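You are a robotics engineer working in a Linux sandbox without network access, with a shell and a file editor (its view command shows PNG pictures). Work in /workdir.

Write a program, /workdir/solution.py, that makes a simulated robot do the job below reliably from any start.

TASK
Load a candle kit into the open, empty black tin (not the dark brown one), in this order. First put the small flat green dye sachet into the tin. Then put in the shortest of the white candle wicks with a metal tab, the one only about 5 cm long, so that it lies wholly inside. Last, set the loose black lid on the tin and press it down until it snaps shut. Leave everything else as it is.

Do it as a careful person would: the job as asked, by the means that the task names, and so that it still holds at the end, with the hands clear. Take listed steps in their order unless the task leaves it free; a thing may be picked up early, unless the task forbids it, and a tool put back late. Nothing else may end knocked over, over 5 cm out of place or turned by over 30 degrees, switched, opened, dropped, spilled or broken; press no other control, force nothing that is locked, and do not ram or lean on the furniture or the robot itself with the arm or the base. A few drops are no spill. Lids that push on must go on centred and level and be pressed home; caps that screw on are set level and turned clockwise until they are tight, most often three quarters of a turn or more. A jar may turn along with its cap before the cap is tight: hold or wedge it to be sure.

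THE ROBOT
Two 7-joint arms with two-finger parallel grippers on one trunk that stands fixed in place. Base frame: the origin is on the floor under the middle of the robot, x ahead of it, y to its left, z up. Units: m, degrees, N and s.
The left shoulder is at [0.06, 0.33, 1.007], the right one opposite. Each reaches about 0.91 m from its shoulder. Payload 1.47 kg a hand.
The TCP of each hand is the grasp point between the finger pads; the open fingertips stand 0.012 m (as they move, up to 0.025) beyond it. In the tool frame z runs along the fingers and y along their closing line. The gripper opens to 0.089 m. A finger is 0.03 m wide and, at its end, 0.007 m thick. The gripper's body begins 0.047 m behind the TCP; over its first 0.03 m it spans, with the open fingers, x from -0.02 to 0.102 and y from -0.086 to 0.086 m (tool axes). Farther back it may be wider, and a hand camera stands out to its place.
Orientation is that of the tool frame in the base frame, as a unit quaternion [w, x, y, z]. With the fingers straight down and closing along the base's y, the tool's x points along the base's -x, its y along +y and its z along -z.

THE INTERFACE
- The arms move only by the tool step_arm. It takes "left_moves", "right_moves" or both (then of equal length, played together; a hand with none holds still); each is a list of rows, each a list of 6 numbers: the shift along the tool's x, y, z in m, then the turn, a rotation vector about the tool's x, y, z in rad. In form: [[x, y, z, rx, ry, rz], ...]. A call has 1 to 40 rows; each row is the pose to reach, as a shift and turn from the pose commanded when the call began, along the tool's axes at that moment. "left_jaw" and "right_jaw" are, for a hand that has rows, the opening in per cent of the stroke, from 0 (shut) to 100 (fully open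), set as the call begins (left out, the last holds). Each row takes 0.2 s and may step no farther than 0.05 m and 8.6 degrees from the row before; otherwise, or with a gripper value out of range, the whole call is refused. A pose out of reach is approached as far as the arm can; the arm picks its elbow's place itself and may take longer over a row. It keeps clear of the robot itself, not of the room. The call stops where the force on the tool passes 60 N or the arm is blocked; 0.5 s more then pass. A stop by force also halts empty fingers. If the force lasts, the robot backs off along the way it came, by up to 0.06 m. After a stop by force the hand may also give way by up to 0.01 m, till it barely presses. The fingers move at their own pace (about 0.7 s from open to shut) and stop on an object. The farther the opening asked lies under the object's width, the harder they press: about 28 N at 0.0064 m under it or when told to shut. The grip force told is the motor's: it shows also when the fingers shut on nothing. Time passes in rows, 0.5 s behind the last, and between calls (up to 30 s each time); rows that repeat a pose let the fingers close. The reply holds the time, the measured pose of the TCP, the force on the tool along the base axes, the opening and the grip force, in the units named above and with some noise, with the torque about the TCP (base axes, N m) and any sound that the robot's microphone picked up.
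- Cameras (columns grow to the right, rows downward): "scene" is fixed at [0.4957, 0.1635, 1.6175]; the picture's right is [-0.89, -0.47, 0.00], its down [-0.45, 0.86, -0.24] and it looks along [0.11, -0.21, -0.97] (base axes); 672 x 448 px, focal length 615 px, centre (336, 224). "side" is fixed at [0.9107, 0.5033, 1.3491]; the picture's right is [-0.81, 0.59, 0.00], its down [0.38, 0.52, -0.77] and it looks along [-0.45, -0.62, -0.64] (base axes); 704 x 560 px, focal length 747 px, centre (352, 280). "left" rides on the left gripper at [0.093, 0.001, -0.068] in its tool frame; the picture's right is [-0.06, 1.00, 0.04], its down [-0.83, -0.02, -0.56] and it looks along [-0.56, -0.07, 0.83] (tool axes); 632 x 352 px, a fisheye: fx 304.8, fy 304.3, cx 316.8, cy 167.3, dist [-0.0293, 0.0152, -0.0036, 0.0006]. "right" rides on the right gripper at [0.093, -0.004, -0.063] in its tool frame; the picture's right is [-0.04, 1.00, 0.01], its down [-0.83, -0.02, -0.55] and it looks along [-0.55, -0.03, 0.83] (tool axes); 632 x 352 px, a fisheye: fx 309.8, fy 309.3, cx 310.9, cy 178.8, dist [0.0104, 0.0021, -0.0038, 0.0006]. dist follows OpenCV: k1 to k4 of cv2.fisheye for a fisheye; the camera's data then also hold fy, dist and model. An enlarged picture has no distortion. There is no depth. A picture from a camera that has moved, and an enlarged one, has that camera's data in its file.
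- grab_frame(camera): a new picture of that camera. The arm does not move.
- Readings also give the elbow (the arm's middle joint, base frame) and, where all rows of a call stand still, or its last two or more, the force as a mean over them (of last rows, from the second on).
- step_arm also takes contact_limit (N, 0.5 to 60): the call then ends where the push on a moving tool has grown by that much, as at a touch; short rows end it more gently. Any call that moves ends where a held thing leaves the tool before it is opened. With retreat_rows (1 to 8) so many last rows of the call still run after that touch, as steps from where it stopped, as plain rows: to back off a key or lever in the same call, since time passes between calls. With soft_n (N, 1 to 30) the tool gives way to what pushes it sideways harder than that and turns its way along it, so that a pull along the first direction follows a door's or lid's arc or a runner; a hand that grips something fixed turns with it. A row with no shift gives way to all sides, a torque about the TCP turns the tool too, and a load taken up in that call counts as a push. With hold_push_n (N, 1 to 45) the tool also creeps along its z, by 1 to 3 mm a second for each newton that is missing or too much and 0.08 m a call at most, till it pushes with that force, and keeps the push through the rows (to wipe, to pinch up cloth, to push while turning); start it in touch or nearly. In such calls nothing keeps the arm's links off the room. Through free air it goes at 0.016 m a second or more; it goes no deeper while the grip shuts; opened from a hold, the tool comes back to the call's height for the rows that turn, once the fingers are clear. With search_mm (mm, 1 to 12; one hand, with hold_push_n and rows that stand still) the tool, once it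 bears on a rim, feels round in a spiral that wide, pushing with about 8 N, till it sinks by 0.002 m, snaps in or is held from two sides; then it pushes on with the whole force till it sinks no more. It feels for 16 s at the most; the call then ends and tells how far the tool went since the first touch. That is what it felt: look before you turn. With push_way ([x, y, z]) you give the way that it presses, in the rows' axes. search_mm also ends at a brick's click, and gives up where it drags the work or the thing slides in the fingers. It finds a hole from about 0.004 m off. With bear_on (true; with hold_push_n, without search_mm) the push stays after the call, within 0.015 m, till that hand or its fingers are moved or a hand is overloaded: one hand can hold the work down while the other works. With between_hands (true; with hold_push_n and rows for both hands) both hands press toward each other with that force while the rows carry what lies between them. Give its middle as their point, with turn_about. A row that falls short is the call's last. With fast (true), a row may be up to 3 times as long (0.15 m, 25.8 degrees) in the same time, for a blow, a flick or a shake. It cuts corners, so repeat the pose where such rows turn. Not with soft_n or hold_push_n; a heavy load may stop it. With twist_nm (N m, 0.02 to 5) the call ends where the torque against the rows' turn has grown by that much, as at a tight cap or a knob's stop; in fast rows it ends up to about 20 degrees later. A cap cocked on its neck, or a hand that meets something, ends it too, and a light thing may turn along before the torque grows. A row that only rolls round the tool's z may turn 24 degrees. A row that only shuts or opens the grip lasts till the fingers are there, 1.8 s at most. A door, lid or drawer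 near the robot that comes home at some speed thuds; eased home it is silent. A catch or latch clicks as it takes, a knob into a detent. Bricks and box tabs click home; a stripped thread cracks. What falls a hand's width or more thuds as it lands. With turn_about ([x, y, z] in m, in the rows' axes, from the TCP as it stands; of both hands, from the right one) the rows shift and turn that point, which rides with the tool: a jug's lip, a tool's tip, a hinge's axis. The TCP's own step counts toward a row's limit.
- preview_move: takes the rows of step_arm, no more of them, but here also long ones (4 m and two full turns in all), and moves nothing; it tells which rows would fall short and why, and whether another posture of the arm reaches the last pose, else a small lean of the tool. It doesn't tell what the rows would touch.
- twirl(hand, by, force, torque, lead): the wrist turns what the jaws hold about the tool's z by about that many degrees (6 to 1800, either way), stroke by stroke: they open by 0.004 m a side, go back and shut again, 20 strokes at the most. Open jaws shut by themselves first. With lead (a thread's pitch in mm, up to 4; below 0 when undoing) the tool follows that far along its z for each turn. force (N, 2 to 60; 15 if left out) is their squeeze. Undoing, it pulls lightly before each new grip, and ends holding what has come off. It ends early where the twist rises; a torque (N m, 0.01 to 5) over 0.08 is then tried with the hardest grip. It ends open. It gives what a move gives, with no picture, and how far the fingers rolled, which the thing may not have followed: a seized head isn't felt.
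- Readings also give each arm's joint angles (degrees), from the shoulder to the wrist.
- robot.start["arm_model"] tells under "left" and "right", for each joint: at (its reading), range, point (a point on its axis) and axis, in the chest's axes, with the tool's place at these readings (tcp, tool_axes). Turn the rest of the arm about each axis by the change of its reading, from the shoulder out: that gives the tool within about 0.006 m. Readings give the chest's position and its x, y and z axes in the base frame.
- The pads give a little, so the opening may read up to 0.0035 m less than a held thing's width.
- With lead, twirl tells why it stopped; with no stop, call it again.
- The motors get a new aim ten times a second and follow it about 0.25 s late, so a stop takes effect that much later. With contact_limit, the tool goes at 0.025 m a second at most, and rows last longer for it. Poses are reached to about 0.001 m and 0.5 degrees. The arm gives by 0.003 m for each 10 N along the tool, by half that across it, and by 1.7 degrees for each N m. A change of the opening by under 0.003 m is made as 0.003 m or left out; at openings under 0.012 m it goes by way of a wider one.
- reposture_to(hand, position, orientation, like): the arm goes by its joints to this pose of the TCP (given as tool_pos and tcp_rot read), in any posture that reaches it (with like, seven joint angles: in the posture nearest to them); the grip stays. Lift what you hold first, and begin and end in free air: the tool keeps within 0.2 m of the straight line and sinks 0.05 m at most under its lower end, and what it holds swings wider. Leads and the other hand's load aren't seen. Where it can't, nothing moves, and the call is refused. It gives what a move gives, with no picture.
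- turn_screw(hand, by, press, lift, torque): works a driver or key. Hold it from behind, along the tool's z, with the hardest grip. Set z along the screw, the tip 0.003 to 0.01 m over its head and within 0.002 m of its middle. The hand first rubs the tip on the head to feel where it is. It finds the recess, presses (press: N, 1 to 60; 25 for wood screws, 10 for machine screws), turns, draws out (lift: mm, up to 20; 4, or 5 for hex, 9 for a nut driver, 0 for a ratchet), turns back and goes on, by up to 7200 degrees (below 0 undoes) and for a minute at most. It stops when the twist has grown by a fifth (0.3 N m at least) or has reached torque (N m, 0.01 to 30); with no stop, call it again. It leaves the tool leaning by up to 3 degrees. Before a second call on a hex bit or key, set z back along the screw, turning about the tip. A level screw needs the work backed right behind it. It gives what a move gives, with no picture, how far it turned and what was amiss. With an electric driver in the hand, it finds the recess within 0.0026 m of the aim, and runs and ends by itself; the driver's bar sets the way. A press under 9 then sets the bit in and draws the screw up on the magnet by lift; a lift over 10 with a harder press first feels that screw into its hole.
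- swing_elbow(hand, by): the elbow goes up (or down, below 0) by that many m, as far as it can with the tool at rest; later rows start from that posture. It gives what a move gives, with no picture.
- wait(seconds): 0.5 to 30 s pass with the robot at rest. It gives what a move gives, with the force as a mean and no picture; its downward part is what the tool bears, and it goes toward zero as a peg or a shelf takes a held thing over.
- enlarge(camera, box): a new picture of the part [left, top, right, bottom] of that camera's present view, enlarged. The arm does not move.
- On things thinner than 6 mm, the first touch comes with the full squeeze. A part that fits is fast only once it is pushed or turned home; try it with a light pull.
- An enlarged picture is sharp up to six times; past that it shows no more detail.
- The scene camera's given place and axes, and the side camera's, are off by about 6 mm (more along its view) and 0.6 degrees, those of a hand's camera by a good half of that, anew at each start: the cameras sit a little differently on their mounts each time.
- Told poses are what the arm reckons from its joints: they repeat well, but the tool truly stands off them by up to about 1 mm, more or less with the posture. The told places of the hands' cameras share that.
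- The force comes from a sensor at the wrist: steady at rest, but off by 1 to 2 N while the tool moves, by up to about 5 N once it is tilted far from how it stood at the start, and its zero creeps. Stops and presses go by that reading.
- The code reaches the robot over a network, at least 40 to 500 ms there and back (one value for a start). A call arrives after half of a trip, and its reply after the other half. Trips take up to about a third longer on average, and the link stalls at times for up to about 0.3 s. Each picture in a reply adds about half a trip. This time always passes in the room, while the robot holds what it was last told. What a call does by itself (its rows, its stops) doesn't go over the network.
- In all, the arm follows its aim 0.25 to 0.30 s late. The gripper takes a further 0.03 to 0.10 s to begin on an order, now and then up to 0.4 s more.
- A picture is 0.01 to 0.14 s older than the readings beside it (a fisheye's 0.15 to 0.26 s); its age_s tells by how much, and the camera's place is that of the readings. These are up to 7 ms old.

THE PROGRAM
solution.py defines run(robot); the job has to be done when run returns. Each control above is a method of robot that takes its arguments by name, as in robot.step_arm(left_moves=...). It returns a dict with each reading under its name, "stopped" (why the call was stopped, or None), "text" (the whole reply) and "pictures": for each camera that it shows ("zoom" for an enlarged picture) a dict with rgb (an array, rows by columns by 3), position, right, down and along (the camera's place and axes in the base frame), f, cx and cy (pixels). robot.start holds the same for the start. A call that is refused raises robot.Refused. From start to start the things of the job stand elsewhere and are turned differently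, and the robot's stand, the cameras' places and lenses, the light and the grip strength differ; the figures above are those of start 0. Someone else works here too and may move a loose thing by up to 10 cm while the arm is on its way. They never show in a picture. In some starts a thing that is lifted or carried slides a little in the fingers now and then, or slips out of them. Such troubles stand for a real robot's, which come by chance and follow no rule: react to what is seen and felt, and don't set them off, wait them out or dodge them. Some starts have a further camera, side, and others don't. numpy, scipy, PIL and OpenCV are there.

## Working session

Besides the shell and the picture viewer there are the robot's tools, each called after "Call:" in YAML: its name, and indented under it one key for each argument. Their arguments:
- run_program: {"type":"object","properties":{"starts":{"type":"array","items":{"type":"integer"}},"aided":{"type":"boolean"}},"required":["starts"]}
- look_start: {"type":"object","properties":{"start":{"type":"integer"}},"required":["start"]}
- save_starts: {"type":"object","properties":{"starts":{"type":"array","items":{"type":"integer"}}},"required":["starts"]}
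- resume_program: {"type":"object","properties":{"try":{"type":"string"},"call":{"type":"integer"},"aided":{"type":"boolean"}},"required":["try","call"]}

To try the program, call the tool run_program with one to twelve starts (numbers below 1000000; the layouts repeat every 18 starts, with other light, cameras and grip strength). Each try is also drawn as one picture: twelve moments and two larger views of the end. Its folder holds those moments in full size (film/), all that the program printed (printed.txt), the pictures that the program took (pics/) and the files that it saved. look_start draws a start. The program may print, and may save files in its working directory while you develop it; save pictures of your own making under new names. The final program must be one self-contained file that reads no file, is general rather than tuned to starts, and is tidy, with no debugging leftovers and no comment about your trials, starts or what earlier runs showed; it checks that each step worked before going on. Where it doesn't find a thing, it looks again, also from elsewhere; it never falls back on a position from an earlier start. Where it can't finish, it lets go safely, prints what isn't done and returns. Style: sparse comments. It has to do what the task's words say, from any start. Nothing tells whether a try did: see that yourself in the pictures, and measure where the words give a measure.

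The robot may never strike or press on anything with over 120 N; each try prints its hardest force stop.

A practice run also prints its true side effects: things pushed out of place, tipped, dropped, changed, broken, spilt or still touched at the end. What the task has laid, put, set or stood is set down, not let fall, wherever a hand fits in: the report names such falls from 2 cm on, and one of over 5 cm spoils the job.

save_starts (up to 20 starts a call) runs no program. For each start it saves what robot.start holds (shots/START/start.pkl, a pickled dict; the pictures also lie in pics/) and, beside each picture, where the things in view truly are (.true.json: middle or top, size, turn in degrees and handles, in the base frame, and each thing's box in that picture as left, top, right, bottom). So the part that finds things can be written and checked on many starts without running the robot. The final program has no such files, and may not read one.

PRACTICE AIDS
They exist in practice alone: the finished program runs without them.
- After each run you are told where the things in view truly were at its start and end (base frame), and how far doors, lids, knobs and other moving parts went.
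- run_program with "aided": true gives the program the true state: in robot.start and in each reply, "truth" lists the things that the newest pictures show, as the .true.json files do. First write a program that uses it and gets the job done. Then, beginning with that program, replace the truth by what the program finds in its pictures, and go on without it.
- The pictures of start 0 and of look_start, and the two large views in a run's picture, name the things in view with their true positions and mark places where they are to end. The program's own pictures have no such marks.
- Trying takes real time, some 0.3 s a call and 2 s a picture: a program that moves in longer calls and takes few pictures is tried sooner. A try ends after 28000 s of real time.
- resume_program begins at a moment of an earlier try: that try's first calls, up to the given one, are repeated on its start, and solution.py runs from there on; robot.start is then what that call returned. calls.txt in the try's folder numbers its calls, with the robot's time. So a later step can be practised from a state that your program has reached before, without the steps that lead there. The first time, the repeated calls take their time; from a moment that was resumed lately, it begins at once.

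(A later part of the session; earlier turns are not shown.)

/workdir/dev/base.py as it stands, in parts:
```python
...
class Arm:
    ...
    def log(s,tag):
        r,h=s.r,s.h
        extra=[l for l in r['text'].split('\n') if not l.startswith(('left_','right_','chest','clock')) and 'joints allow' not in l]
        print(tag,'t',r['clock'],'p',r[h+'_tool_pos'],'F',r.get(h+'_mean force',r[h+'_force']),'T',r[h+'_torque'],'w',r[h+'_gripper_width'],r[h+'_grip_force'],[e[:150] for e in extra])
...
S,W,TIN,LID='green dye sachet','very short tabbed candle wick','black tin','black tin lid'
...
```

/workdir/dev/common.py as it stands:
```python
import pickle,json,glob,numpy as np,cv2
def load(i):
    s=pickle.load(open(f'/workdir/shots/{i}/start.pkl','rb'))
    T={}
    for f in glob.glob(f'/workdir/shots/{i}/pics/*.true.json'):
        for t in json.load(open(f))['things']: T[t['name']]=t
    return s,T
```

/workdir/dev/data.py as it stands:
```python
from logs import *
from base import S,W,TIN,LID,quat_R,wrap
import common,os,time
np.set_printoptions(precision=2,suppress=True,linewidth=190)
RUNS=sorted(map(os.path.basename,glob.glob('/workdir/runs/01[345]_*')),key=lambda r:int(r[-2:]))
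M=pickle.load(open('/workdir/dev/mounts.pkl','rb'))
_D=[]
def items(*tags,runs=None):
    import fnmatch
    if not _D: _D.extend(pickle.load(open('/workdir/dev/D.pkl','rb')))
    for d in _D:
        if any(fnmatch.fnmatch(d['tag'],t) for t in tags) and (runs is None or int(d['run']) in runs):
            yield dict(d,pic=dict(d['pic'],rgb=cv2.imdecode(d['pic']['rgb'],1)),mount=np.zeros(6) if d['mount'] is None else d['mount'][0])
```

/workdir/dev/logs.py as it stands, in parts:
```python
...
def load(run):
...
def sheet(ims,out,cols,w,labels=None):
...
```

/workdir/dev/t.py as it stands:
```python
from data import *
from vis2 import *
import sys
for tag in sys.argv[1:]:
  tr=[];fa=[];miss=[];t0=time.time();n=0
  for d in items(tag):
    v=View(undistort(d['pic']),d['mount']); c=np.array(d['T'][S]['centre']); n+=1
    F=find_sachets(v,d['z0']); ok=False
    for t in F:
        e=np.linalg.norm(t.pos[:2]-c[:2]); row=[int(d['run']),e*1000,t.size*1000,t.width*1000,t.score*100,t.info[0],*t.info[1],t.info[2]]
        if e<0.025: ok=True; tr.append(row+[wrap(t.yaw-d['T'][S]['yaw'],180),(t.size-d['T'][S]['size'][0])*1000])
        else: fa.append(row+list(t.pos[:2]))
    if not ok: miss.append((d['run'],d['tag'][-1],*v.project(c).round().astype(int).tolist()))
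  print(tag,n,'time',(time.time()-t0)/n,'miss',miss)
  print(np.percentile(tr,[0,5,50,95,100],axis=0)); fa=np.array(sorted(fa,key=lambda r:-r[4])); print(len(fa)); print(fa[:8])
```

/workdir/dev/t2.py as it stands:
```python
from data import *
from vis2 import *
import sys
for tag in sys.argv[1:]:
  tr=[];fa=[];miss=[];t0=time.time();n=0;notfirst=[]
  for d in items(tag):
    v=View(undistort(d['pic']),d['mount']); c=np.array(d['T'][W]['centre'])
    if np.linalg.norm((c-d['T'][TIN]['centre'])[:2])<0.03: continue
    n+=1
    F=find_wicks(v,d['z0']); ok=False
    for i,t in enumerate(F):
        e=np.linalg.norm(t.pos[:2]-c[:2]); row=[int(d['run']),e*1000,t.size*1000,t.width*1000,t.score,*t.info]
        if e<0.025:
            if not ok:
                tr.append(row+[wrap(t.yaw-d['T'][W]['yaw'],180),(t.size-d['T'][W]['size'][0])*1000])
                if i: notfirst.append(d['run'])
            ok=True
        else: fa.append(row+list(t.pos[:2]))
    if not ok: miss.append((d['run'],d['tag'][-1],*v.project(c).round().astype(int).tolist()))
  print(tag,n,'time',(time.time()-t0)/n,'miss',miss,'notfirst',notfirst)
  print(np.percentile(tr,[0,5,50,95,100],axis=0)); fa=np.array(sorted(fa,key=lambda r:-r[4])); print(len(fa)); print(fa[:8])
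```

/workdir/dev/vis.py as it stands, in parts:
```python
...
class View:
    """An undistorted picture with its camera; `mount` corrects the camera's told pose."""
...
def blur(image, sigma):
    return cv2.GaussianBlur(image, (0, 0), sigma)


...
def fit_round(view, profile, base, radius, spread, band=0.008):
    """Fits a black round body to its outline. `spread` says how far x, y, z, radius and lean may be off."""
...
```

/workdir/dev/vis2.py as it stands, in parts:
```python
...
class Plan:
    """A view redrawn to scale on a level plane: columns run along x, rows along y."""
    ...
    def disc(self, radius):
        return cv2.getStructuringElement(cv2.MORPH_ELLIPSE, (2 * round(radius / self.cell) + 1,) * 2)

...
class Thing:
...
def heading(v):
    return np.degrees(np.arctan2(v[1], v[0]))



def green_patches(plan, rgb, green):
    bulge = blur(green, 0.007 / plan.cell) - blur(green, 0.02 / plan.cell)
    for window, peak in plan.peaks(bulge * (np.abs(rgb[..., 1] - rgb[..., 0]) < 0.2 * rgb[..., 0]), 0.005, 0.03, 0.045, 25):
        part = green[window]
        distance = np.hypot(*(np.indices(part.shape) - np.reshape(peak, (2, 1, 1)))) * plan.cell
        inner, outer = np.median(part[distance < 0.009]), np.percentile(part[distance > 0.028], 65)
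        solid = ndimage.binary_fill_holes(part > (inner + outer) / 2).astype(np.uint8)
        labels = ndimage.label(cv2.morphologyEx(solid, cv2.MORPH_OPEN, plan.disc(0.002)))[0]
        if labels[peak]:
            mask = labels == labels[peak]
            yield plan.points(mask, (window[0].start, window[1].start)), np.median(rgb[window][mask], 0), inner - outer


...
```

View /workdir/pics/m1.png

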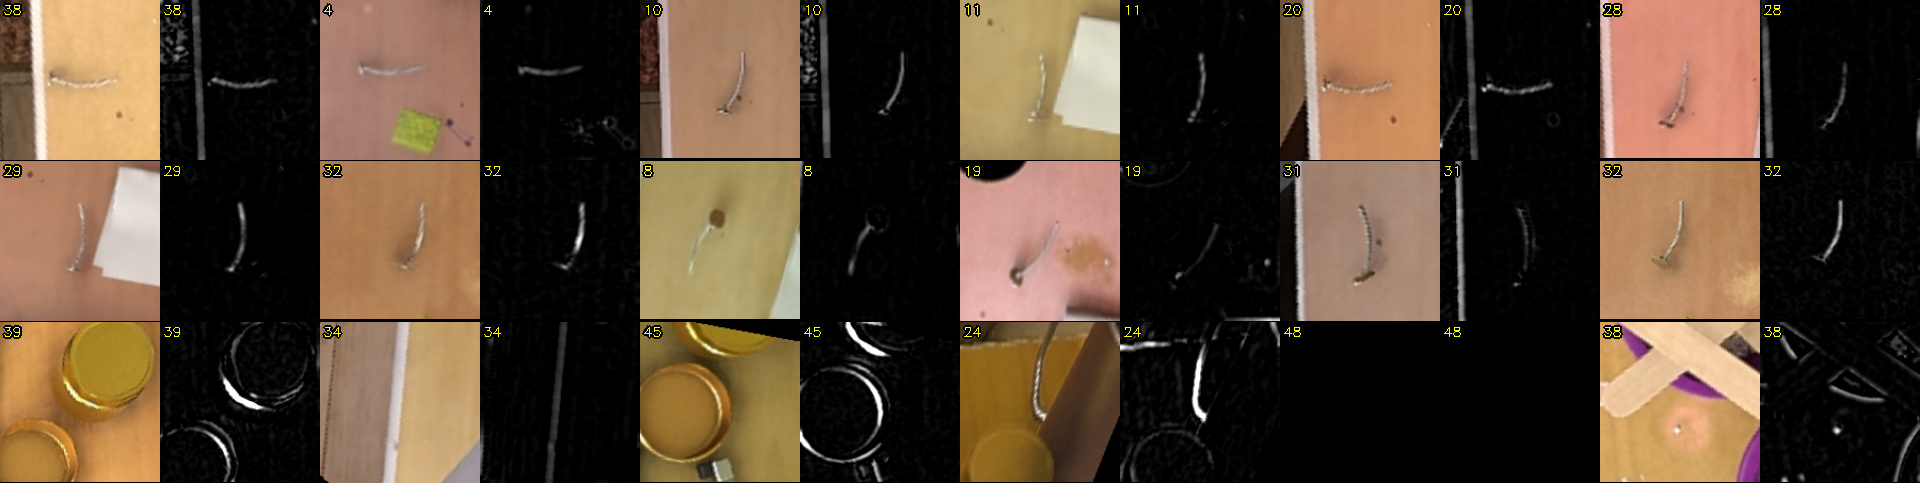

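```bash
cd /workdir/dev; python - <<'E'
s=open('vis2.py').read()
s=s[:s.index('def green_patches')]+'''
def blobs(plan, mask, shortest, longest):
    """Window, mask within it and points of each patch whose extent may lie within the bounds."""
    count, labels, stats, _ = cv2.connectedComponentsWithStats(mask.astype(np.uint8))
    sides, margin = stats[:, 2:4] * plan.cell, round(0.01 / plan.cell)
    for label in np.flatnonzero((np.hypot(*sides.T) > shortest) & (sides.max(1) < longest) & (np.arange(count) > 0)):
        left, top, width, height, _ = stats[label]
        origin = max(top - margin, 0), max(left - margin, 0)
        window = np.s_[origin[0]:top + height + margin, origin[1]:left + width + margin]
        patch = ndimage.binary_fill_holes(labels[window] == label)
        gap = ndimage.distance_transform_edt(~patch) * plan.cell
        around = (gap > 0.003) & (gap < 0.007)
        if around.any() and plan.seen[window][gap < 0.004].all():
            yield window, patch, around, plan.points(patch, origin)


def distinct(things):
    kept = []
    for thing in sorted(things, key=lambda thing: -thing.score):
        if all(np.linalg.norm(thing.pos - other.pos) > 0.02 for other in kept):
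            kept.append(thing)
    return kept


def find_sachets(view, z):
    plan = Plan(view, z + 0.002)
    rgb = blur(plan.rgb, 0.0005 / plan.cell) + 5
    found = []
    for k, (share, lowest) in enumerate(((rgb[..., 1] / rgb.sum(2), 0.34), (rgb[..., 1] / rgb[..., :2].sum(2), 0.42))):
        share = cv2.morphologyEx(cv2.morphologyEx(share, cv2.MORPH_CLOSE, plan.disc(0.001)), cv2.MORPH_OPEN, plan.disc(0.002))
        for level in lowest + np.arange(0, 0.13, 0.01):
            for window, patch, around, points in blobs(plan, share > level, 0.03, 0.06):
                middle, sides, yaw = cv2.minAreaRect(points.astype(np.float32))
                fill = len(points) * plan.cell ** 2 / np.prod(np.add(sides, plan.cell))
                red, green, blue = np.median(rgb[window][patch], 0)
                contrast = min(np.median(share[window][patch]) - level, level - np.percentile(share[window][around], 70))
                t = Thing(np.r_[middle, z], max(sides), contrast * fill ** 4, yaw + 90 * (sides[1] > sides[0]), min(sides))
                t.info = (fill, (k, green, blue / green), green / red)
                if 0.018 < min(sides) and 0.025 < max(sides) < 0.046 and fill > 0.75 and 0.82 < green / red < 1.2 and blue < 0.82 * green:
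                    found.append(t)
    return distinct(found)


def find_wicks(view, z):
    plan = Plan(view, z + 0.003)
    rgb = np.log(blur(plan.rgb, max(0.0004 / plan.cell, 1.1)) + 30)
    ridge = cv2.morphologyEx(rgb[..., 1:].min(2) - 0.6 * rgb[..., 0], cv2.MORPH_TOPHAT, plan.disc(0.0035))
    found = []
    for level in 0.035 * 1.4 ** np.arange(8):
        for window, patch, around, points in blobs(plan, ridge > level, 0.03, 0.066):
            along, across = np.linalg.svd(points - points.mean(0), full_matrices=False)[2]
            s, w = ((points - points.mean(0)) @ np.c_[along, across]).T
            curve = np.polyfit(s, w, 2)
            length, width = np.ptp(s), 4 * np.median(np.abs(w - np.polyval(curve, s)))
            ground = np.median(rgb[window][around], 0)
            clutter = np.percentile(np.abs(rgb[window][around] - ground).max(1), 80)
            own = np.median(rgb[window][patch], 0)
            contrast = min(np.median(ridge[window][patch]) - level, level - np.percentile(ridge[window][around], 97))
            if not (0.03 < length < 0.066 and width < 0.005 and abs(curve[0]) < 15 and contrast > 0):
                continue
            t = Thing(np.r_[points.mean(0), z], length, contrast / (clutter + 0.05) ** 2 * np.exp(-((length - 0.048) / 0.02) ** 2), heading(along), width)
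            t.info = (contrast, clutter, *(own - ground), abs(curve[0]), own[2] - own[0])
            found.append(t)
    return distinct(found)
'''
open('vis2.py','w').write(s)
E
python t.py scene side 'look sachet' 'scan[25]' > o1.txt &
python t2.py scene side 'look wick' 'scan[25]'; wait; cat o1.txt
```

```text
scene 54 time 0.3520320609763817 miss [] notfirst ['47', '12', '21']
[[  0.     0.33  35.71   2.82   0.14   0.01   0.04  -0.08  -0.03   0.05   5.75  -0.69  -8.18 -17.29]
 [  2.65   2.58  41.09   3.07   1.96   0.04   0.05  -0.07   0.03   0.14   6.33  -0.51  -2.78  -6.01]
 [ 26.5    8.72  47.35   3.8    4.92   0.08   0.08   0.03   0.11   0.26   8.47  -0.34   0.22  -1.69]
 [ 50.35  17.21  53.22   4.48   8.72   0.13   0.12   0.11   0.26   0.49  10.58  -0.23   3.71   1.37]
 [ 53.    22.    55.94   4.92  10.26   0.14   0.14   0.13   0.26   0.51  11.64  -0.19   7.2    2.94]]
724
[[ 12.   537.29  57.6    2.74   6.59   0.06   0.04  -0.05  -0.06   0.21   6.11  -0.48   0.95   0.28]
 [ 34.   552.42  44.     2.64   3.8    0.03   0.04   0.05   0.13   0.33   1.    -0.14   0.24   0.48]
 [ 16.   611.1   52.8    2.87   3.79   0.04   0.05   0.07   0.2    0.29   0.54  -0.12   0.24   0.56]
 [ 21.   287.97  38.56   4.89   3.65   0.04   0.04   0.37   0.32   0.34   2.57  -0.03   0.61   0.31]
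 [ 47.   767.01  48.     2.62   2.72   0.03   0.05   0.02   0.12   0.24   0.69  -0.18   0.24   0.9 ]
 [ 46.   391.2   58.4    1.88   1.66   0.01   0.03   0.11   0.15   0.15   0.29  -0.39   0.24   0.26]
 [ 23.   405.28  36.03   1.97   1.65   0.02   0.03  -0.02  -0.03  -0.02   0.31  -0.4    0.24   0.1 ]
 [ 24.   285.22  39.44   4.77   1.63   0.03   0.07   0.33   0.29   0.3    0.68   0.04   0.64   0.29]]
side 36 time 0.4043179750442505 miss [('8', 'e', 382, 285)] notfirst ['3', '11', '31', '34']
[[  0.     3.21  31.13   2.43   0.05   0.     0.06  -0.07  -0.     0.03   4.82  -0.48 -12.07 -16.87]
 [  1.7    3.45  34.3    2.49   0.22   0.01   0.07  -0.07   0.     0.1    5.88  -0.44  -7.46 -15.14]
 [ 18.     6.94  47.98   3.55   2.96   0.1    0.12   0.04   0.13   0.31   8.26  -0.33   1.47  -1.86]
 [ 33.3   12.61  55.08   4.49  10.21   0.18   0.19   0.15   0.3    0.67  11.54  -0.19   7.77   3.48]
 [ 35.    17.37  56.3    4.67  14.71   0.32   0.21   0.16   0.34   0.91  12.19  -0.16   9.12   4.37]]
525
[[ 24.   446.42  46.74   4.18   3.92   0.22   0.19   0.11   0.29   0.86   9.75  -0.23   0.92  -0.33]
 [ 11.   603.81  40.01   2.79   3.32   0.03   0.04  -0.     0.02   0.13   0.33  -0.3    0.95   0.74]
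 [  9.   297.28  40.39   3.7    2.73   0.14   0.16   0.38   0.54   0.72  14.57  -0.53   0.92  -0.33]
 [ 34.   660.44  42.4    2.73   2.31   0.04   0.08   0.11   0.22   0.46   0.79  -0.22   0.24   0.63]
 [ 28.   469.5   30.44   3.61   2.01   0.13   0.13   0.21   0.3    0.44  14.89  -0.83   0.94  -0.23]
 [ 31.   447.19  30.4    3.2    1.5    0.05   0.07   0.07   0.16   0.06  13.68   0.18   0.9   -0.32]
 [ 33.   109.92  31.54   2.95   1.24   0.02   0.04   0.26   0.27   0.26  14.18   0.     0.64  -0.21]
 [ 13.   478.58  41.74   4.98   1.21   0.09   0.22   0.38   0.55   0.79  13.89  -0.58   0.74  -0.8 ]]
look wick 18 time 0.10262842973073323 miss [] notfirst []
[[36.    2.15 42.62  1.96  4.33  0.13  0.08 -0.06  0.06  0.27  7.6  -0.28 -0.93 -3.76]
 [36.85  2.3  43.23  2.    4.6   0.16  0.08 -0.05  0.12  0.33  8.21 -0.26 -0.89 -3.49]
 [44.5   3.31 47.24  2.37  9.12  0.19  0.1   0.06  0.18  0.48  9.03 -0.19 -0.12 -2.64]
 [52.15  4.03 50.5   2.79 13.97  0.34  0.15  0.17  0.34  0.76  9.89 -0.11  1.76 -0.68]
 [53.    4.23 52.19  2.97 17.32  0.34  0.15  0.21  0.38  0.82 10.18 -0.1   2.2  -0.19]]
0
[]
scan[25] 44 time 0.25152836604551837 miss [('36', '5', 418, 38), ('49', '2', 381, 460), ('49', '5', 538, 306)] notfirst ['38']
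[[ 36.     1.86  38.27   2.14   0.8    0.02   0.05  -0.09  -0.03   0.04   5.34  -0.55  -7.17 -12.73]
 [ 36.     2.37  40.64   3.09   1.07   0.03   0.06  -0.06  -0.     0.09   7.4   -0.5   -4.71  -7.48]
 [ 43.     3.57  47.22   3.99   3.49   0.07   0.09  -0.01   0.08   0.25   8.68  -0.37   0.1   -2.51]
 [ 52.     5.79  54.87   4.47   8.63   0.14   0.15   0.08   0.22   0.48  10.06  -0.28   3.3    2.87]
 [ 53.     6.21  56.67   4.75   8.92   0.15   0.2    0.12   0.25   0.77  11.16  -0.26   7.97   4.67]]
452
[[ 38.   311.88  41.96   4.59   6.04   0.07   0.06   0.14   0.23   0.41   0.22  -0.4    0.93   0.11]
 [ 50.   417.69  38.41   3.8    2.13   0.1    0.15   0.43   0.5    0.69  13.54  -0.57   0.83  -0.24]
 [ 53.   403.64  30.06   4.27   1.16   0.09   0.14   0.48   0.61   0.76  14.37  -0.6    0.81  -0.31]
 [ 45.   184.05  31.75   4.48   1.13   0.13   0.2    0.56   0.75   0.99  14.52  -0.6    0.79  -0.32]
 [ 41.   301.38  57.64   3.4    0.93   0.02   0.07  -0.04   0.07  -0.08   7.02   0.08   0.94   0.15]
 [ 49.   495.34  56.7    4.76   0.93   0.07   0.19   0.25   0.38   0.54  14.93  -0.57   0.74  -0.82]
 [ 45.   251.52  32.51   4.44   0.91   0.03   0.09   0.22   0.25   0.37  13.85  -0.58   0.83  -0.37]
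 [ 50.   313.46  46.62   3.2    0.68   0.02   0.1    0.02   0.04   0.14   0.06  -0.14   0.26   0.1 ]]
scene 54 time 0.3616416807527895 miss []
[[  0.     1.05  30.45  26.48   1.51   0.89   0.   113.18   0.13   0.87  -2.03  -2.44]
 [  2.65   2.39  30.71  27.15   2.09   0.9    0.   132.47   0.18   0.92  -1.09  -1.48]
 [ 26.5    8.68  33.47  29.63   3.02   0.92   0.   157.9    0.29   0.98  -0.04  -0.41]
 [ 50.35  14.22  36.36  32.19   4.97   0.94   0.   193.11   0.46   1.06   1.53   0.9 ]
 [ 53.    16.54  36.94  32.45   5.34   0.94   0.   217.09   0.51   1.09   1.7    1.38]]
2
[[ 31.   307.59  31.2   18.4    1.35   0.87   1.   131.49   0.8    1.08   0.76  -0.65]
 [ 36.    98.16  25.46  22.63   0.03   0.76   1.   181.93   0.79   0.93   0.81   0.02]]
side 36 time 0.42346297370062935 miss []
[[  0.     0.49  30.41  22.1    1.23   0.79   0.   136.77   0.12   0.89  -2.56  -1.48]
 [  1.75   1.4   30.41  27.5    1.32   0.9    0.   142.47   0.13   0.92  -0.97  -0.69]
 [ 17.5    6.23  33.94  30.01   3.02   0.93   0.   165.71   0.28   0.98   0.04  -0.19]
 [ 33.25  11.99  36.78  32.97   5.59   0.94   0.25 198.82   0.51   1.07   1.03   0.96]
 [ 35.    12.83  37.16  33.42   6.19   0.94   1.   219.18   0.6    1.09   1.6    1.36]]
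7
[[  7.   530.75  30.05  20.39   1.18   0.77   0.    36.66   0.45   1.19   0.94  -0.31]
 [ 20.   495.52  32.57  20.98   0.94   0.77   0.    26.99   0.34   0.93   0.94  -0.45]
 [ 27.   597.32  32.35  27.98   0.67   0.76   0.    25.4    0.25   1.13   0.93  -0.47]
 [ 35.   325.57  29.99  18.93   0.6    0.78   1.    33.29   0.64   1.16   0.82  -0.43]
 [  2.   422.36  30.77  27.91   0.4    0.76   1.    84.47   0.48   0.89   0.9   -0.38]
 [ 22.   339.6   43.91  35.05   0.25   0.78   1.    58.89   0.38   0.84   0.88  -0.29]
 [ 32.   393.12  32.    22.4    0.16   0.76   1.    20.76   0.79   0.92   0.25  -0.04]]
look sachet 21 time 0.1583956763857887 miss [('46', 't', 791, 395)]
[[ 36.     0.07  31.13  27.37   2.66   0.96   0.    67.69   0.14   0.89  -0.65  -0.76]
 [ 36.95   0.14  31.23  27.45   3.12   0.96   0.    72.86   0.14   0.91  -0.55  -0.71]
 [ 45.5    0.52  34.36  30.1    4.12   0.97   0.   146.87   0.23   1.     0.03  -0.24]
 [ 52.05   2.85  36.35  31.86   5.75   0.98   0.   176.66   0.4    1.07   0.48   1.31]
 [ 53.    22.87  36.38  32.19   6.27   0.98   0.   177.18   0.42   1.1    0.5    1.43]]
0
[]
scan[25] 52 time 0.28022770698253924 miss [('52', '5', 421, 234)]
[[ 36.     0.16  28.58  18.08   0.24   0.77   0.    55.98   0.13   0.88 -89.7   -6.42]
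 [ 36.     0.27  30.76  18.98   0.61   0.82   0.    67.2    0.15   0.9  -36.88  -1.22]
 [ 44.     0.89  35.16  30.5    2.89   0.92   0.   143.41   0.32   0.99   0.02  -0.32]
 [ 52.    10.35  43.41  38.74   4.4    0.93   0.   188.31   0.65   1.06   1.23   7.4 ]
 [ 53.    11.63  44.56  41.02   4.52   0.94   1.   205.12   0.82   1.11  88.13  11.56]]
3
[[ 37.   272.92  30.49  18.13   0.65   0.8    1.   119.03   0.81   1.1    0.89  -0.04]
 [ 41.   303.74  30.4   18.4    0.57   0.76   1.   141.68   0.81   1.05   0.87  -0.14]
 [ 37.   265.45  26.4   21.6    0.09   0.82   1.   173.8    0.81   0.87   0.8    0.19]]
```

```bash
cd /workdir/dev; cat > t1.py <<'E'
from data import *
from vis2 import *
TP=[(1,0.8),(0.958,1.08)]; LP=[(1,0.03),(0.965,0.27),(0.943,0.335)]
for r in range(36,54):
    I=list(items('scenezoom','look *','above *','near *',runs=[r])); T=dict(I[-1]['T']); 
    for d in I[::-1]: T.update(d['T'])
    s=f'{r%18:2d} z{I[0]["z0"]:.3f} '
    for n,k in zip((S,W,TIN,LID),'SWTL'):
        c=T[n]['centre']; s+=f'{k}({c[0]:.2f},{c[1]:+.2f}) l{np.hypot(c[0]-.06,c[1]-.33):.2f} r{np.hypot(c[0]-.06,c[1]+.33):.2f} '
    s+=f'wy{T[W]["yaw"]:.0f} | '
    last=None
    for d in I:
        if d['tag'].startswith('look tin'):
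            c=np.array(d['T'][TIN]['centre'][:2])
            if last is not None and d['tag']!='look tin': s+=f'{d["tag"][-4:]}:{np.linalg.norm(c-last)*1000:.0f} '
            last=c
    s+='| '
    for d in I:
        if d['tag'] in('above sachet','above wick','near lid'):
            t=d['T'][TIN]; c=np.r_[t['centre'][:2],d['z0']]
            f=fit_round(View(d['pic'],d['mount']),TP,c+[.003,-.003,0],t['size'][0]/2,[.005,.005,.001,.0003,0])
            s+=f'{d["tag"][-4:]}:{np.linalg.norm((f[0]-c)[:2])*1000:.1f}/{f[3]:.2f} '
    print(s)
E
python t1.py
```

```text
 0 z0.720 S(0.75,+0.10) l0.73 r0.82 W(0.63,-0.06) l0.69 r0.63 T(0.58,+0.11) l0.57 r0.68 L(0.79,-0.06) l0.83 r0.78 wy131 | chet:0 wick:33  lid:1 shut:10 | chet:1.4/0.68 wick:1.4/0.90  lid:0.7/1.00 
 1 z0.705 S(0.69,-0.09) l0.75 r0.67 W(0.64,+0.11) l0.62 r0.73 T(0.62,+0.00) l0.65 r0.65 L(0.79,-0.08) l0.84 r0.77 wy-51 | chet:0 wick:0  lid:1 shut:1 | chet:0.8/0.66 wick:0.8/0.76  lid:0.5/1.00 
 2 z0.767 S(0.68,-0.02) l0.72 r0.70 W(0.62,+0.08) l0.62 r0.69 T(0.67,-0.13) l0.76 r0.64 L(0.82,-0.17) l0.91 r0.78 wy2 | chet:0 wick:2  lid:1 shut:4 | chet:1.2/0.67 wick:2.4/0.73  lid:0.7/1.00 
 3 z0.691 S(0.65,-0.02) l0.68 r0.66 W(0.56,+0.03) l0.58 r0.61 T(0.56,-0.06) l0.64 r0.57 L(0.75,-0.07) l0.79 r0.74 wy28 | chet:0 wick:0  lid:1 shut:2 | chet:0.8/0.65 wick:1.0/0.73  lid:0.8/1.00 
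 4 z0.693 S(0.65,-0.05) l0.70 r0.65 W(0.63,-0.10) l0.71 r0.62 T(0.61,+0.07) l0.61 r0.68 L(0.80,-0.10) l0.86 r0.77 wy-3 | chet:0 wick:1  lid:1 shut:4 | chet:1.8/0.58 wick:2.4/0.66  lid:1.1/1.00 
 5 z0.677 S(0.62,+0.06) l0.62 r0.69 W(0.65,+0.11) l0.63 r0.73 T(0.58,-0.04) l0.64 r0.60 L(0.77,-0.16) l0.87 r0.73 wy81 | chet:0 wick:0 | chet:0.7/0.60 wick:1.5/0.59 
 6 z0.679 S(0.53,+0.02) l0.56 r0.59 W(0.63,+0.01) l0.65 r0.66 T(0.56,-0.06) l0.64 r0.57 L(0.73,-0.13) l0.81 r0.70 wy0 | chet:68 wick:1  lid:1 shut:10 | chet:0.6/0.63 wick:1.0/0.72  lid:1.0/1.00 
 7 z0.722 S(0.71,+0.17) l0.67 r0.82 W(0.59,+0.06) l0.60 r0.66 T(0.61,+0.14) l0.59 r0.72 L(0.79,-0.01) l0.81 r0.80 wy110 | chet:0 wick:0 | chet:1.4/0.62 wick:1.8/0.75 
 8 z0.766 S(0.67,+0.15) l0.64 r0.78 W(0.58,+0.26) l0.52 r0.79 T(0.62,-0.01) l0.66 r0.64 L(0.81,+0.00) l0.82 r0.82 wy115 | chet:0 wick:1  lid:1 shut:8 | chet:1.3/0.64 wick:1.4/0.78  lid:1.0/1.00 
 9 z0.792 S(0.65,+0.06) l0.65 r0.70 W(0.67,-0.18) l0.79 r0.62 T(0.63,-0.09) l0.71 r0.62 L(0.75,-0.17) l0.86 r0.71 wy2 | chet:0 wick:0  lid:0 shut:1 | chet:2.1/0.68 wick:2.9/0.72  lid:0.6/1.00 
10 z0.713 S(0.58,-0.04) l0.64 r0.60 W(0.60,+0.10) l0.58 r0.69 T(0.63,-0.12) l0.73 r0.60 L(0.76,-0.14) l0.84 r0.73 wy-73 | chet:0 wick:52 | chet:1.2/0.68 wick:1.6/0.80 
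11 z0.772 S(0.75,+0.15) l0.71 r0.84 W(0.62,+0.24) l0.57 r0.80 T(0.65,-0.04) l0.70 r0.66 L(0.82,-0.06) l0.85 r0.81 wy-85 | chet:0 wick:0 | chet:0.7/0.70 wick:1.2/0.75 
12 z0.761 S(0.59,-0.06) l0.65 r0.60 W(0.60,-0.13) l0.71 r0.58 T(0.75,+0.00) l0.76 r0.77 L(0.81,-0.10) l0.87 r0.79 wy-62 | chet:0 wick:0  lid:1 shut:2 | chet:1.8/0.64 wick:2.1/0.73  lid:1.0/1.00 
13 z0.788 S(0.69,-0.35) l0.93 r0.63 W(0.46,-0.41) l0.84 r0.41 T(0.62,-0.57) l1.06 r0.61 L(0.66,-0.68) l1.17 r0.69 wy-97 | chet:0 wick:0  lid:0 shut:1 | chet:1.3/0.62 wick:2.1/0.75  lid:0.8/0.96 
14 z0.795 S(0.58,+0.17) l0.54 r0.72 W(0.57,+0.09) l0.57 r0.66 T(0.56,-0.11) l0.66 r0.55 L(0.77,-0.10) l0.83 r0.74 wy-75 | chet:0 wick:2  lid:0 shut:9 | chet:2.3/0.67 wick:2.6/0.73  lid:1.1/1.00 
15 z0.771 S(0.67,+0.01) l0.69 r0.70 W(0.54,-0.15) l0.69 r0.51 T(0.64,-0.17) l0.76 r0.60 L(0.75,-0.18) l0.86 r0.70 wy-14 | chet:0 wick:2  lid:1 shut:7 | chet:2.1/0.63 wick:1.4/0.76  lid:0.6/0.99 
16 z0.795 S(0.61,+0.19) l0.57 r0.76 W(0.67,+0.13) l0.64 r0.77 T(0.51,+0.01) l0.55 r0.56 L(0.75,-0.02) l0.77 r0.76 wy64 | chet:0 wick:0  lid:0 shut:1 | chet:1.6/0.57 wick:2.3/0.62  lid:0.9/0.95 
17 z0.693 S(0.63,-0.16) l0.75 r0.59 W(0.62,+0.05) l0.63 r0.68 T(0.70,-0.07) l0.75 r0.69 L(0.77,-0.17) l0.87 r0.73 wy-119 | chet:0 wick:1  lid:1 shut:3 | chet:1.4/0.68 wick:1.8/0.75  lid:0.4/1.00 
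```

```bash
cd /workdir/dev; cat > t1.py <<'E'
from data import *
for run in ('014_start36','015_start46'):
    L=load(run); last=None
    for i,e in enumerate(L):
        if 'wick' not in e['tag']: continue
        h='left' if 'left_moves' in e['kw'] or e['kw'].get('camera')=='left' else 'right'
        r=e['r']; T=e['T']; z0=T[TIN]['foot_top_z'][0]
        print(i,e['call'][:4],e['tag'],(np.array(r[h+'_tool_pos'])-[0,0,z0+.0248])*1000,r[h+'_gripper_width'],r[h+'_force'],r.get('stopped'),*(('tin',T[TIN]['centre'],'W',T[W]['centre'],T[W]['tilt']) if e['pic'] else ()))
L=load('014_start36')+load('015_start46')
L=[e for e in L if e['pic'] and 'wick' in e['tag'] and e['tag']!='look wick']
sheet([e['pic']['rgb'] for e in L],'m1.png',5,330,[e['tag'] for e in L])
E
python t1.py
```

```text
67 enla look wick [585.  -83.6 107.5] 0.0887 [0.1, -0.3, -0.1] None tin [0.584, 0.111, 0.738] W [0.631, -0.064, 0.724] 8
68 step look wick [629.7 -63.3 111.4] 0.0239 [0.0, 0.0, -0.3] None
69 step look wick [631.  -63.1  12.9] 0.0239 [0.1, -0.2, 0.0] None
70 enla pre wick [631.  -63.1  12.9] 0.0239 [0.1, -0.2, 0.0] None tin [0.584, 0.111, 0.738] W [0.631, -0.064, 0.724] 8
71 step pre wick [631.  -62.6   1. ] 0.0239 [0.1, 0.0, 0.5] stopped in row 16 (right hand): the force on the tool changed by as much as was asked; the commanded pose now lies on the row's line, as far along as the tool got
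72 step pre wick [631.2 -63.7   1.1] 0.0239 [0.1, 0.1, 0.1] None
73 step pre wick [631.2 -63.6   1.2] 0.0053 [0.1, 0.1, 0.5] None
74 step pre wick [630.6 -64.   47.4] 0.0053 [0.0, -0.1, -0.4] None
75 enla held wick [630.6 -64.   47.4] 0.0053 [0.0, -0.1, -0.4] None tin [0.584, 0.111, 0.738] W [0.633, -0.062, 0.77] 7
76 step held wick [556.4  88.   47.5] 0.0019 [0.2, -0.1, -0.1] None
77 enla near wick [556.4  88.   47.5] 0.0019 [0.2, -0.1, -0.1] None tin [0.584, 0.111, 0.738] W [0.563, 0.095, 0.766] 78
78 step near wick [580.6 108.1  45. ] 0.0019 [0.1, -0.1, -0.2] None
79 enla above wick [580.6 108.1  45. ] 0.0019 [0.1, -0.1, -0.2] None tin [0.603, 0.128, 0.738] W [0.587, 0.115, 0.763] 78
80 step above wick [580.5 108.1  33.7] 0.0019 [0.3, -0.3, 1.7] None
81 step above wick [579.  106.8  33.5] 0.0019 [-0.1, -0.4, 2.9] stopped in row 4 (right hand): the force on the tool changed by as much as was asked; the commanded pose now lies on the row's line, as far along as the tool got
82 step above wick [579.8 107.6  33.8] 0.0019 [0.4, -0.2, 1.0] stopped in row 4 (right hand): the force on the tool changed by as much as was asked; the commanded pose now lies on the row's line, as far along as the tool got
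83 step above wick [579.8 107.4  33.8] 0.0019 [0.1, 0.1, 0.9] stopped in row 3 (right hand): the force on the tool changed by as much as was asked; the commanded pose now lies on the row's line, as far along as the tool got
84 step above wick [579.8 107.2  35.5] 0.0019 [0.2, 0.0, 0.2] None
85 step above wick [579.9 107.4  35.6] 0.0127 [0.3, 0.0, 0.2] None
86 step above wick [579.7 107.6  76.1] 0.0127 [0.0, 0.0, -0.2] None
87 step above wick [569.   98.4 134. ] 0.0127 [0.1, -0.2, 0.0] None
88 step above wick [569.6 102.6 106. ] 0.0887 [0.4, -0.4, -0.2] None
89 enla look tin with wick [569.6 102.6 106. ] 0.0887 [0.4, -0.4, -0.2] None tin [0.608, 0.134, 0.738] W [0.608, 0.139, 0.732] 90
90 step look tin with wick [742.7 -75.4 105.5] 0.0887 [0.3, 0.2, -0.1] None
71 enla look wick [561.   65.1 104.4] 0.0889 [0.0, 0.3, 0.6] None tin [0.68, -0.118, 0.73] W [0.597, 0.098, 0.716] 8
72 step look wick [597.1  97.4 108. ] 0.0242 [0.1, -0.1, 0.1] None
73 step look wick [596.2  96.9   9.8] 0.0238 [0.2, -0.1, -0.1] None
74 enla pre wick [596.2  96.9   9.8] 0.0238 [0.2, -0.1, -0.1] None tin [0.68, -0.118, 0.73] W [0.597, 0.098, 0.716] 8
75 step pre wick [596.9  97.3   0.4] 0.0242 [-0.2, 0.0, 0.4] stopped in row 11 (right hand): the force on the tool changed by as much as was asked; the commanded pose now lies on the row's line, as far along as the tool got
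76 step pre wick [596.9  97.3   0.4] 0.0242 [-0.2, 0.0, 0.2] None
77 step pre wick [596.9  97.3   0.4] 0.0051 [-0.2, -0.2, 0.0] None
78 step pre wick [597.   98.   46.6] 0.0051 [0.0, -0.1, -0.1] None
79 enla held wick [597.   98.   46.6] 0.0051 [0.0, -0.1, -0.1] None tin [0.68, -0.118, 0.73] W [0.594, 0.098, 0.763] 20
80 step held wick [ 646.1 -130.2   48.5] 0.0051 [-0.1, 0.1, 0.3] None
81 enla near wick [ 646.1 -130.2   48.5] 0.0051 [-0.1, 0.1, 0.3] None tin [0.68, -0.118, 0.73] W [0.594, 0.098, 0.763] 20
82 step near wick [ 661.5 -124.7   41.7] 0.0051 [-0.3, 0.0, 0.2] None
83 enla above wick [ 661.5 -124.7   41.7] 0.0051 [-0.3, 0.0, 0.2] None tin [0.68, -0.118, 0.73] W [0.594, 0.098, 0.763] 20
84 step above wick [ 661.9 -124.7   37.4] 0.0051 [0.0, 0.0, 0.8] stopped in row 6 (right hand): the force on the tool changed by as much as was asked; the commanded pose now lies on the row's line, as far along as the tool got
85 step above wick [ 661.  -124.9   37.3] 0.0051 [0.1, -0.1, 0.8] stopped in row 3 (right hand): the force on the tool changed by as much as was asked; the commanded pose now lies on the row's line, as far along as the tool got
86 step above wick [ 661.5 -124.7   37.3] 0.0051 [0.2, 0.1, 1.0] stopped in row 3 (right hand): the force on the tool changed by as much as was asked; the commanded pose now lies on the row's line, as far along as the tool got
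87 step above wick [ 662.  -124.5   37.4] 0.0051 [0.2, 0.2, 1.3] stopped in row 3 (right hand): the force on the tool changed by as much as was asked; the commanded pose now lies on the row's line, as far along as the tool got
88 step above wick [ 661.4 -124.5   39.5] 0.0051 [-0.1, 0.0, 0.2] None
89 step above wick [ 661.5 -124.5   39.5] 0.0129 [-0.1, 0.1, 0.2] None
90 step above wick [ 661.3 -124.7   79.2] 0.0129 [0.0, -0.1, 0.4] None
91 step above wick [ 647.7 -129.7  137.2] 0.0129 [0.0, -0.1, 0.5] None
92 step above wick [ 634.8 -136.3  105.9] 0.0889 [0.0, 0.2, 0.5] None
93 enla look tin with wick [ 634.8 -136.3  105.9] 0.0889 [0.0, 0.2, 0.5] None tin [0.68, -0.118, 0.73] W [0.594, 0.098, 0.763] 20
94 step look tin with wick [557.8  66.  106.2] 0.0889 [-0.1, 0.2, 0.5] None
95 enla look wick [557.8  66.  106.2] 0.0889 [-0.1, 0.2, 0.5] None tin [0.68, -0.118, 0.73] W [0.677, -0.124, 0.725] 90
96 step look wick [ 631.1 -142.1  105.6] 0.0889 [-0.1, 0.5, 0.6] None
97 enla look wick [ 631.1 -142.1  105.6] 0.0889 [-0.1, 0.5, 0.6] None tin [0.68, -0.118, 0.73] W [0.677, -0.124, 0.725] 90
98 step look wick [ 676.7 -124.7  109.6] 0.0238 [-0.1, -0.3, 0.1] None
99 step look wick [ 678.2 -124.    15.7] 0.0273 [0.5, -0.3, 6.6] None
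100 enla pre wick [ 678.2 -124.    15.7] 0.0273 [0.5, -0.3, 6.6] None tin [0.68, -0.118, 0.73] W [0.677, -0.124, 0.725] 90
101 step pre wick [ 677.1 -124.4   15.2] 0.0277 [0.1, -0.3, 1.6] stopped in row 3 (right hand): the force on the tool changed by as much as was asked; the commanded pose now lies on the row's line, as far along as the tool got
102 step pre wick [ 677.1 -123.    17.6] 0.0269 [-0.3, 0.1, 3.3] None
103 step pre wick [ 676.6 -123.6   17.9] 0.0261 [0.3, -0.2, 2.7] None
104 step pre wick [ 676.5 -123.4   46.6] 0.0261 [-0.1, -0.2, 0.0] None
105 enla held wick [ 676.5 -123.4   46.6] 0.0261 [-0.1, -0.2, 0.0] None tin [0.68, -0.118, 0.73] W [0.677, -0.124, 0.725] 90
106 step held wick [ 676.1 -123.5  106.6] 0.0261 [-0.1, -0.2, 0.2] None
107 step held wick [ 630.8 -141.3  107.1] 0.0885 [0.2, 0.3, 0.5] None
108 enla look wick [ 630.8 -141.3  107.1] 0.0885 [0.2, 0.3, 0.5] None tin [0.68, -0.118, 0.73] W [0.677, -0.124, 0.725] 90
109 step look wick [ 676.6 -123.6  109.6] 0.0246 [-0.2, -0.3, 0.1] None
110 step look wick [ 676.  -123.6   11.7] 0.0246 [-0.1, -0.3, -0.1] None
111 enla pre wick [ 676.  -123.6   11.7] 0.0246 [-0.1, -0.3, -0.1] None tin [0.68, -0.118, 0.73] W [0.677, -0.124, 0.725] 90
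112 step pre wick [ 676.1 -123.9    6.5] 0.0246 [0.1, -0.3, 0.7] stopped in row 9 (right hand): the force on the tool changed by as much as was asked; the commanded pose now lies on the row's line, as far along as the tool got
113 step pre wick [ 677.6 -123.9    6.3] 0.0246 [0.0, -0.4, 0.5] None
114 step pre wick [ 677.6 -123.9    6.6] 0.0082 [0.2, -0.5, 0.9] None
115 step pre wick [ 677.2 -123.7   46.4] 0.0082 [0.1, -0.2, 0.1] None
116 enla held wick [ 677.2 -123.7   46.4] 0.0082 [0.1, -0.2, 0.1] None tin [0.68, -0.118, 0.73] W [0.677, -0.124, 0.725] 90
117 step held wick [ 676.7 -123.6  107. ] 0.0082 [0.1, -0.3, -0.2] None
118 step held wick [ 717.9 -152.2  105.7] 0.0889 [-0.1, 0.3, 0.6] None
```

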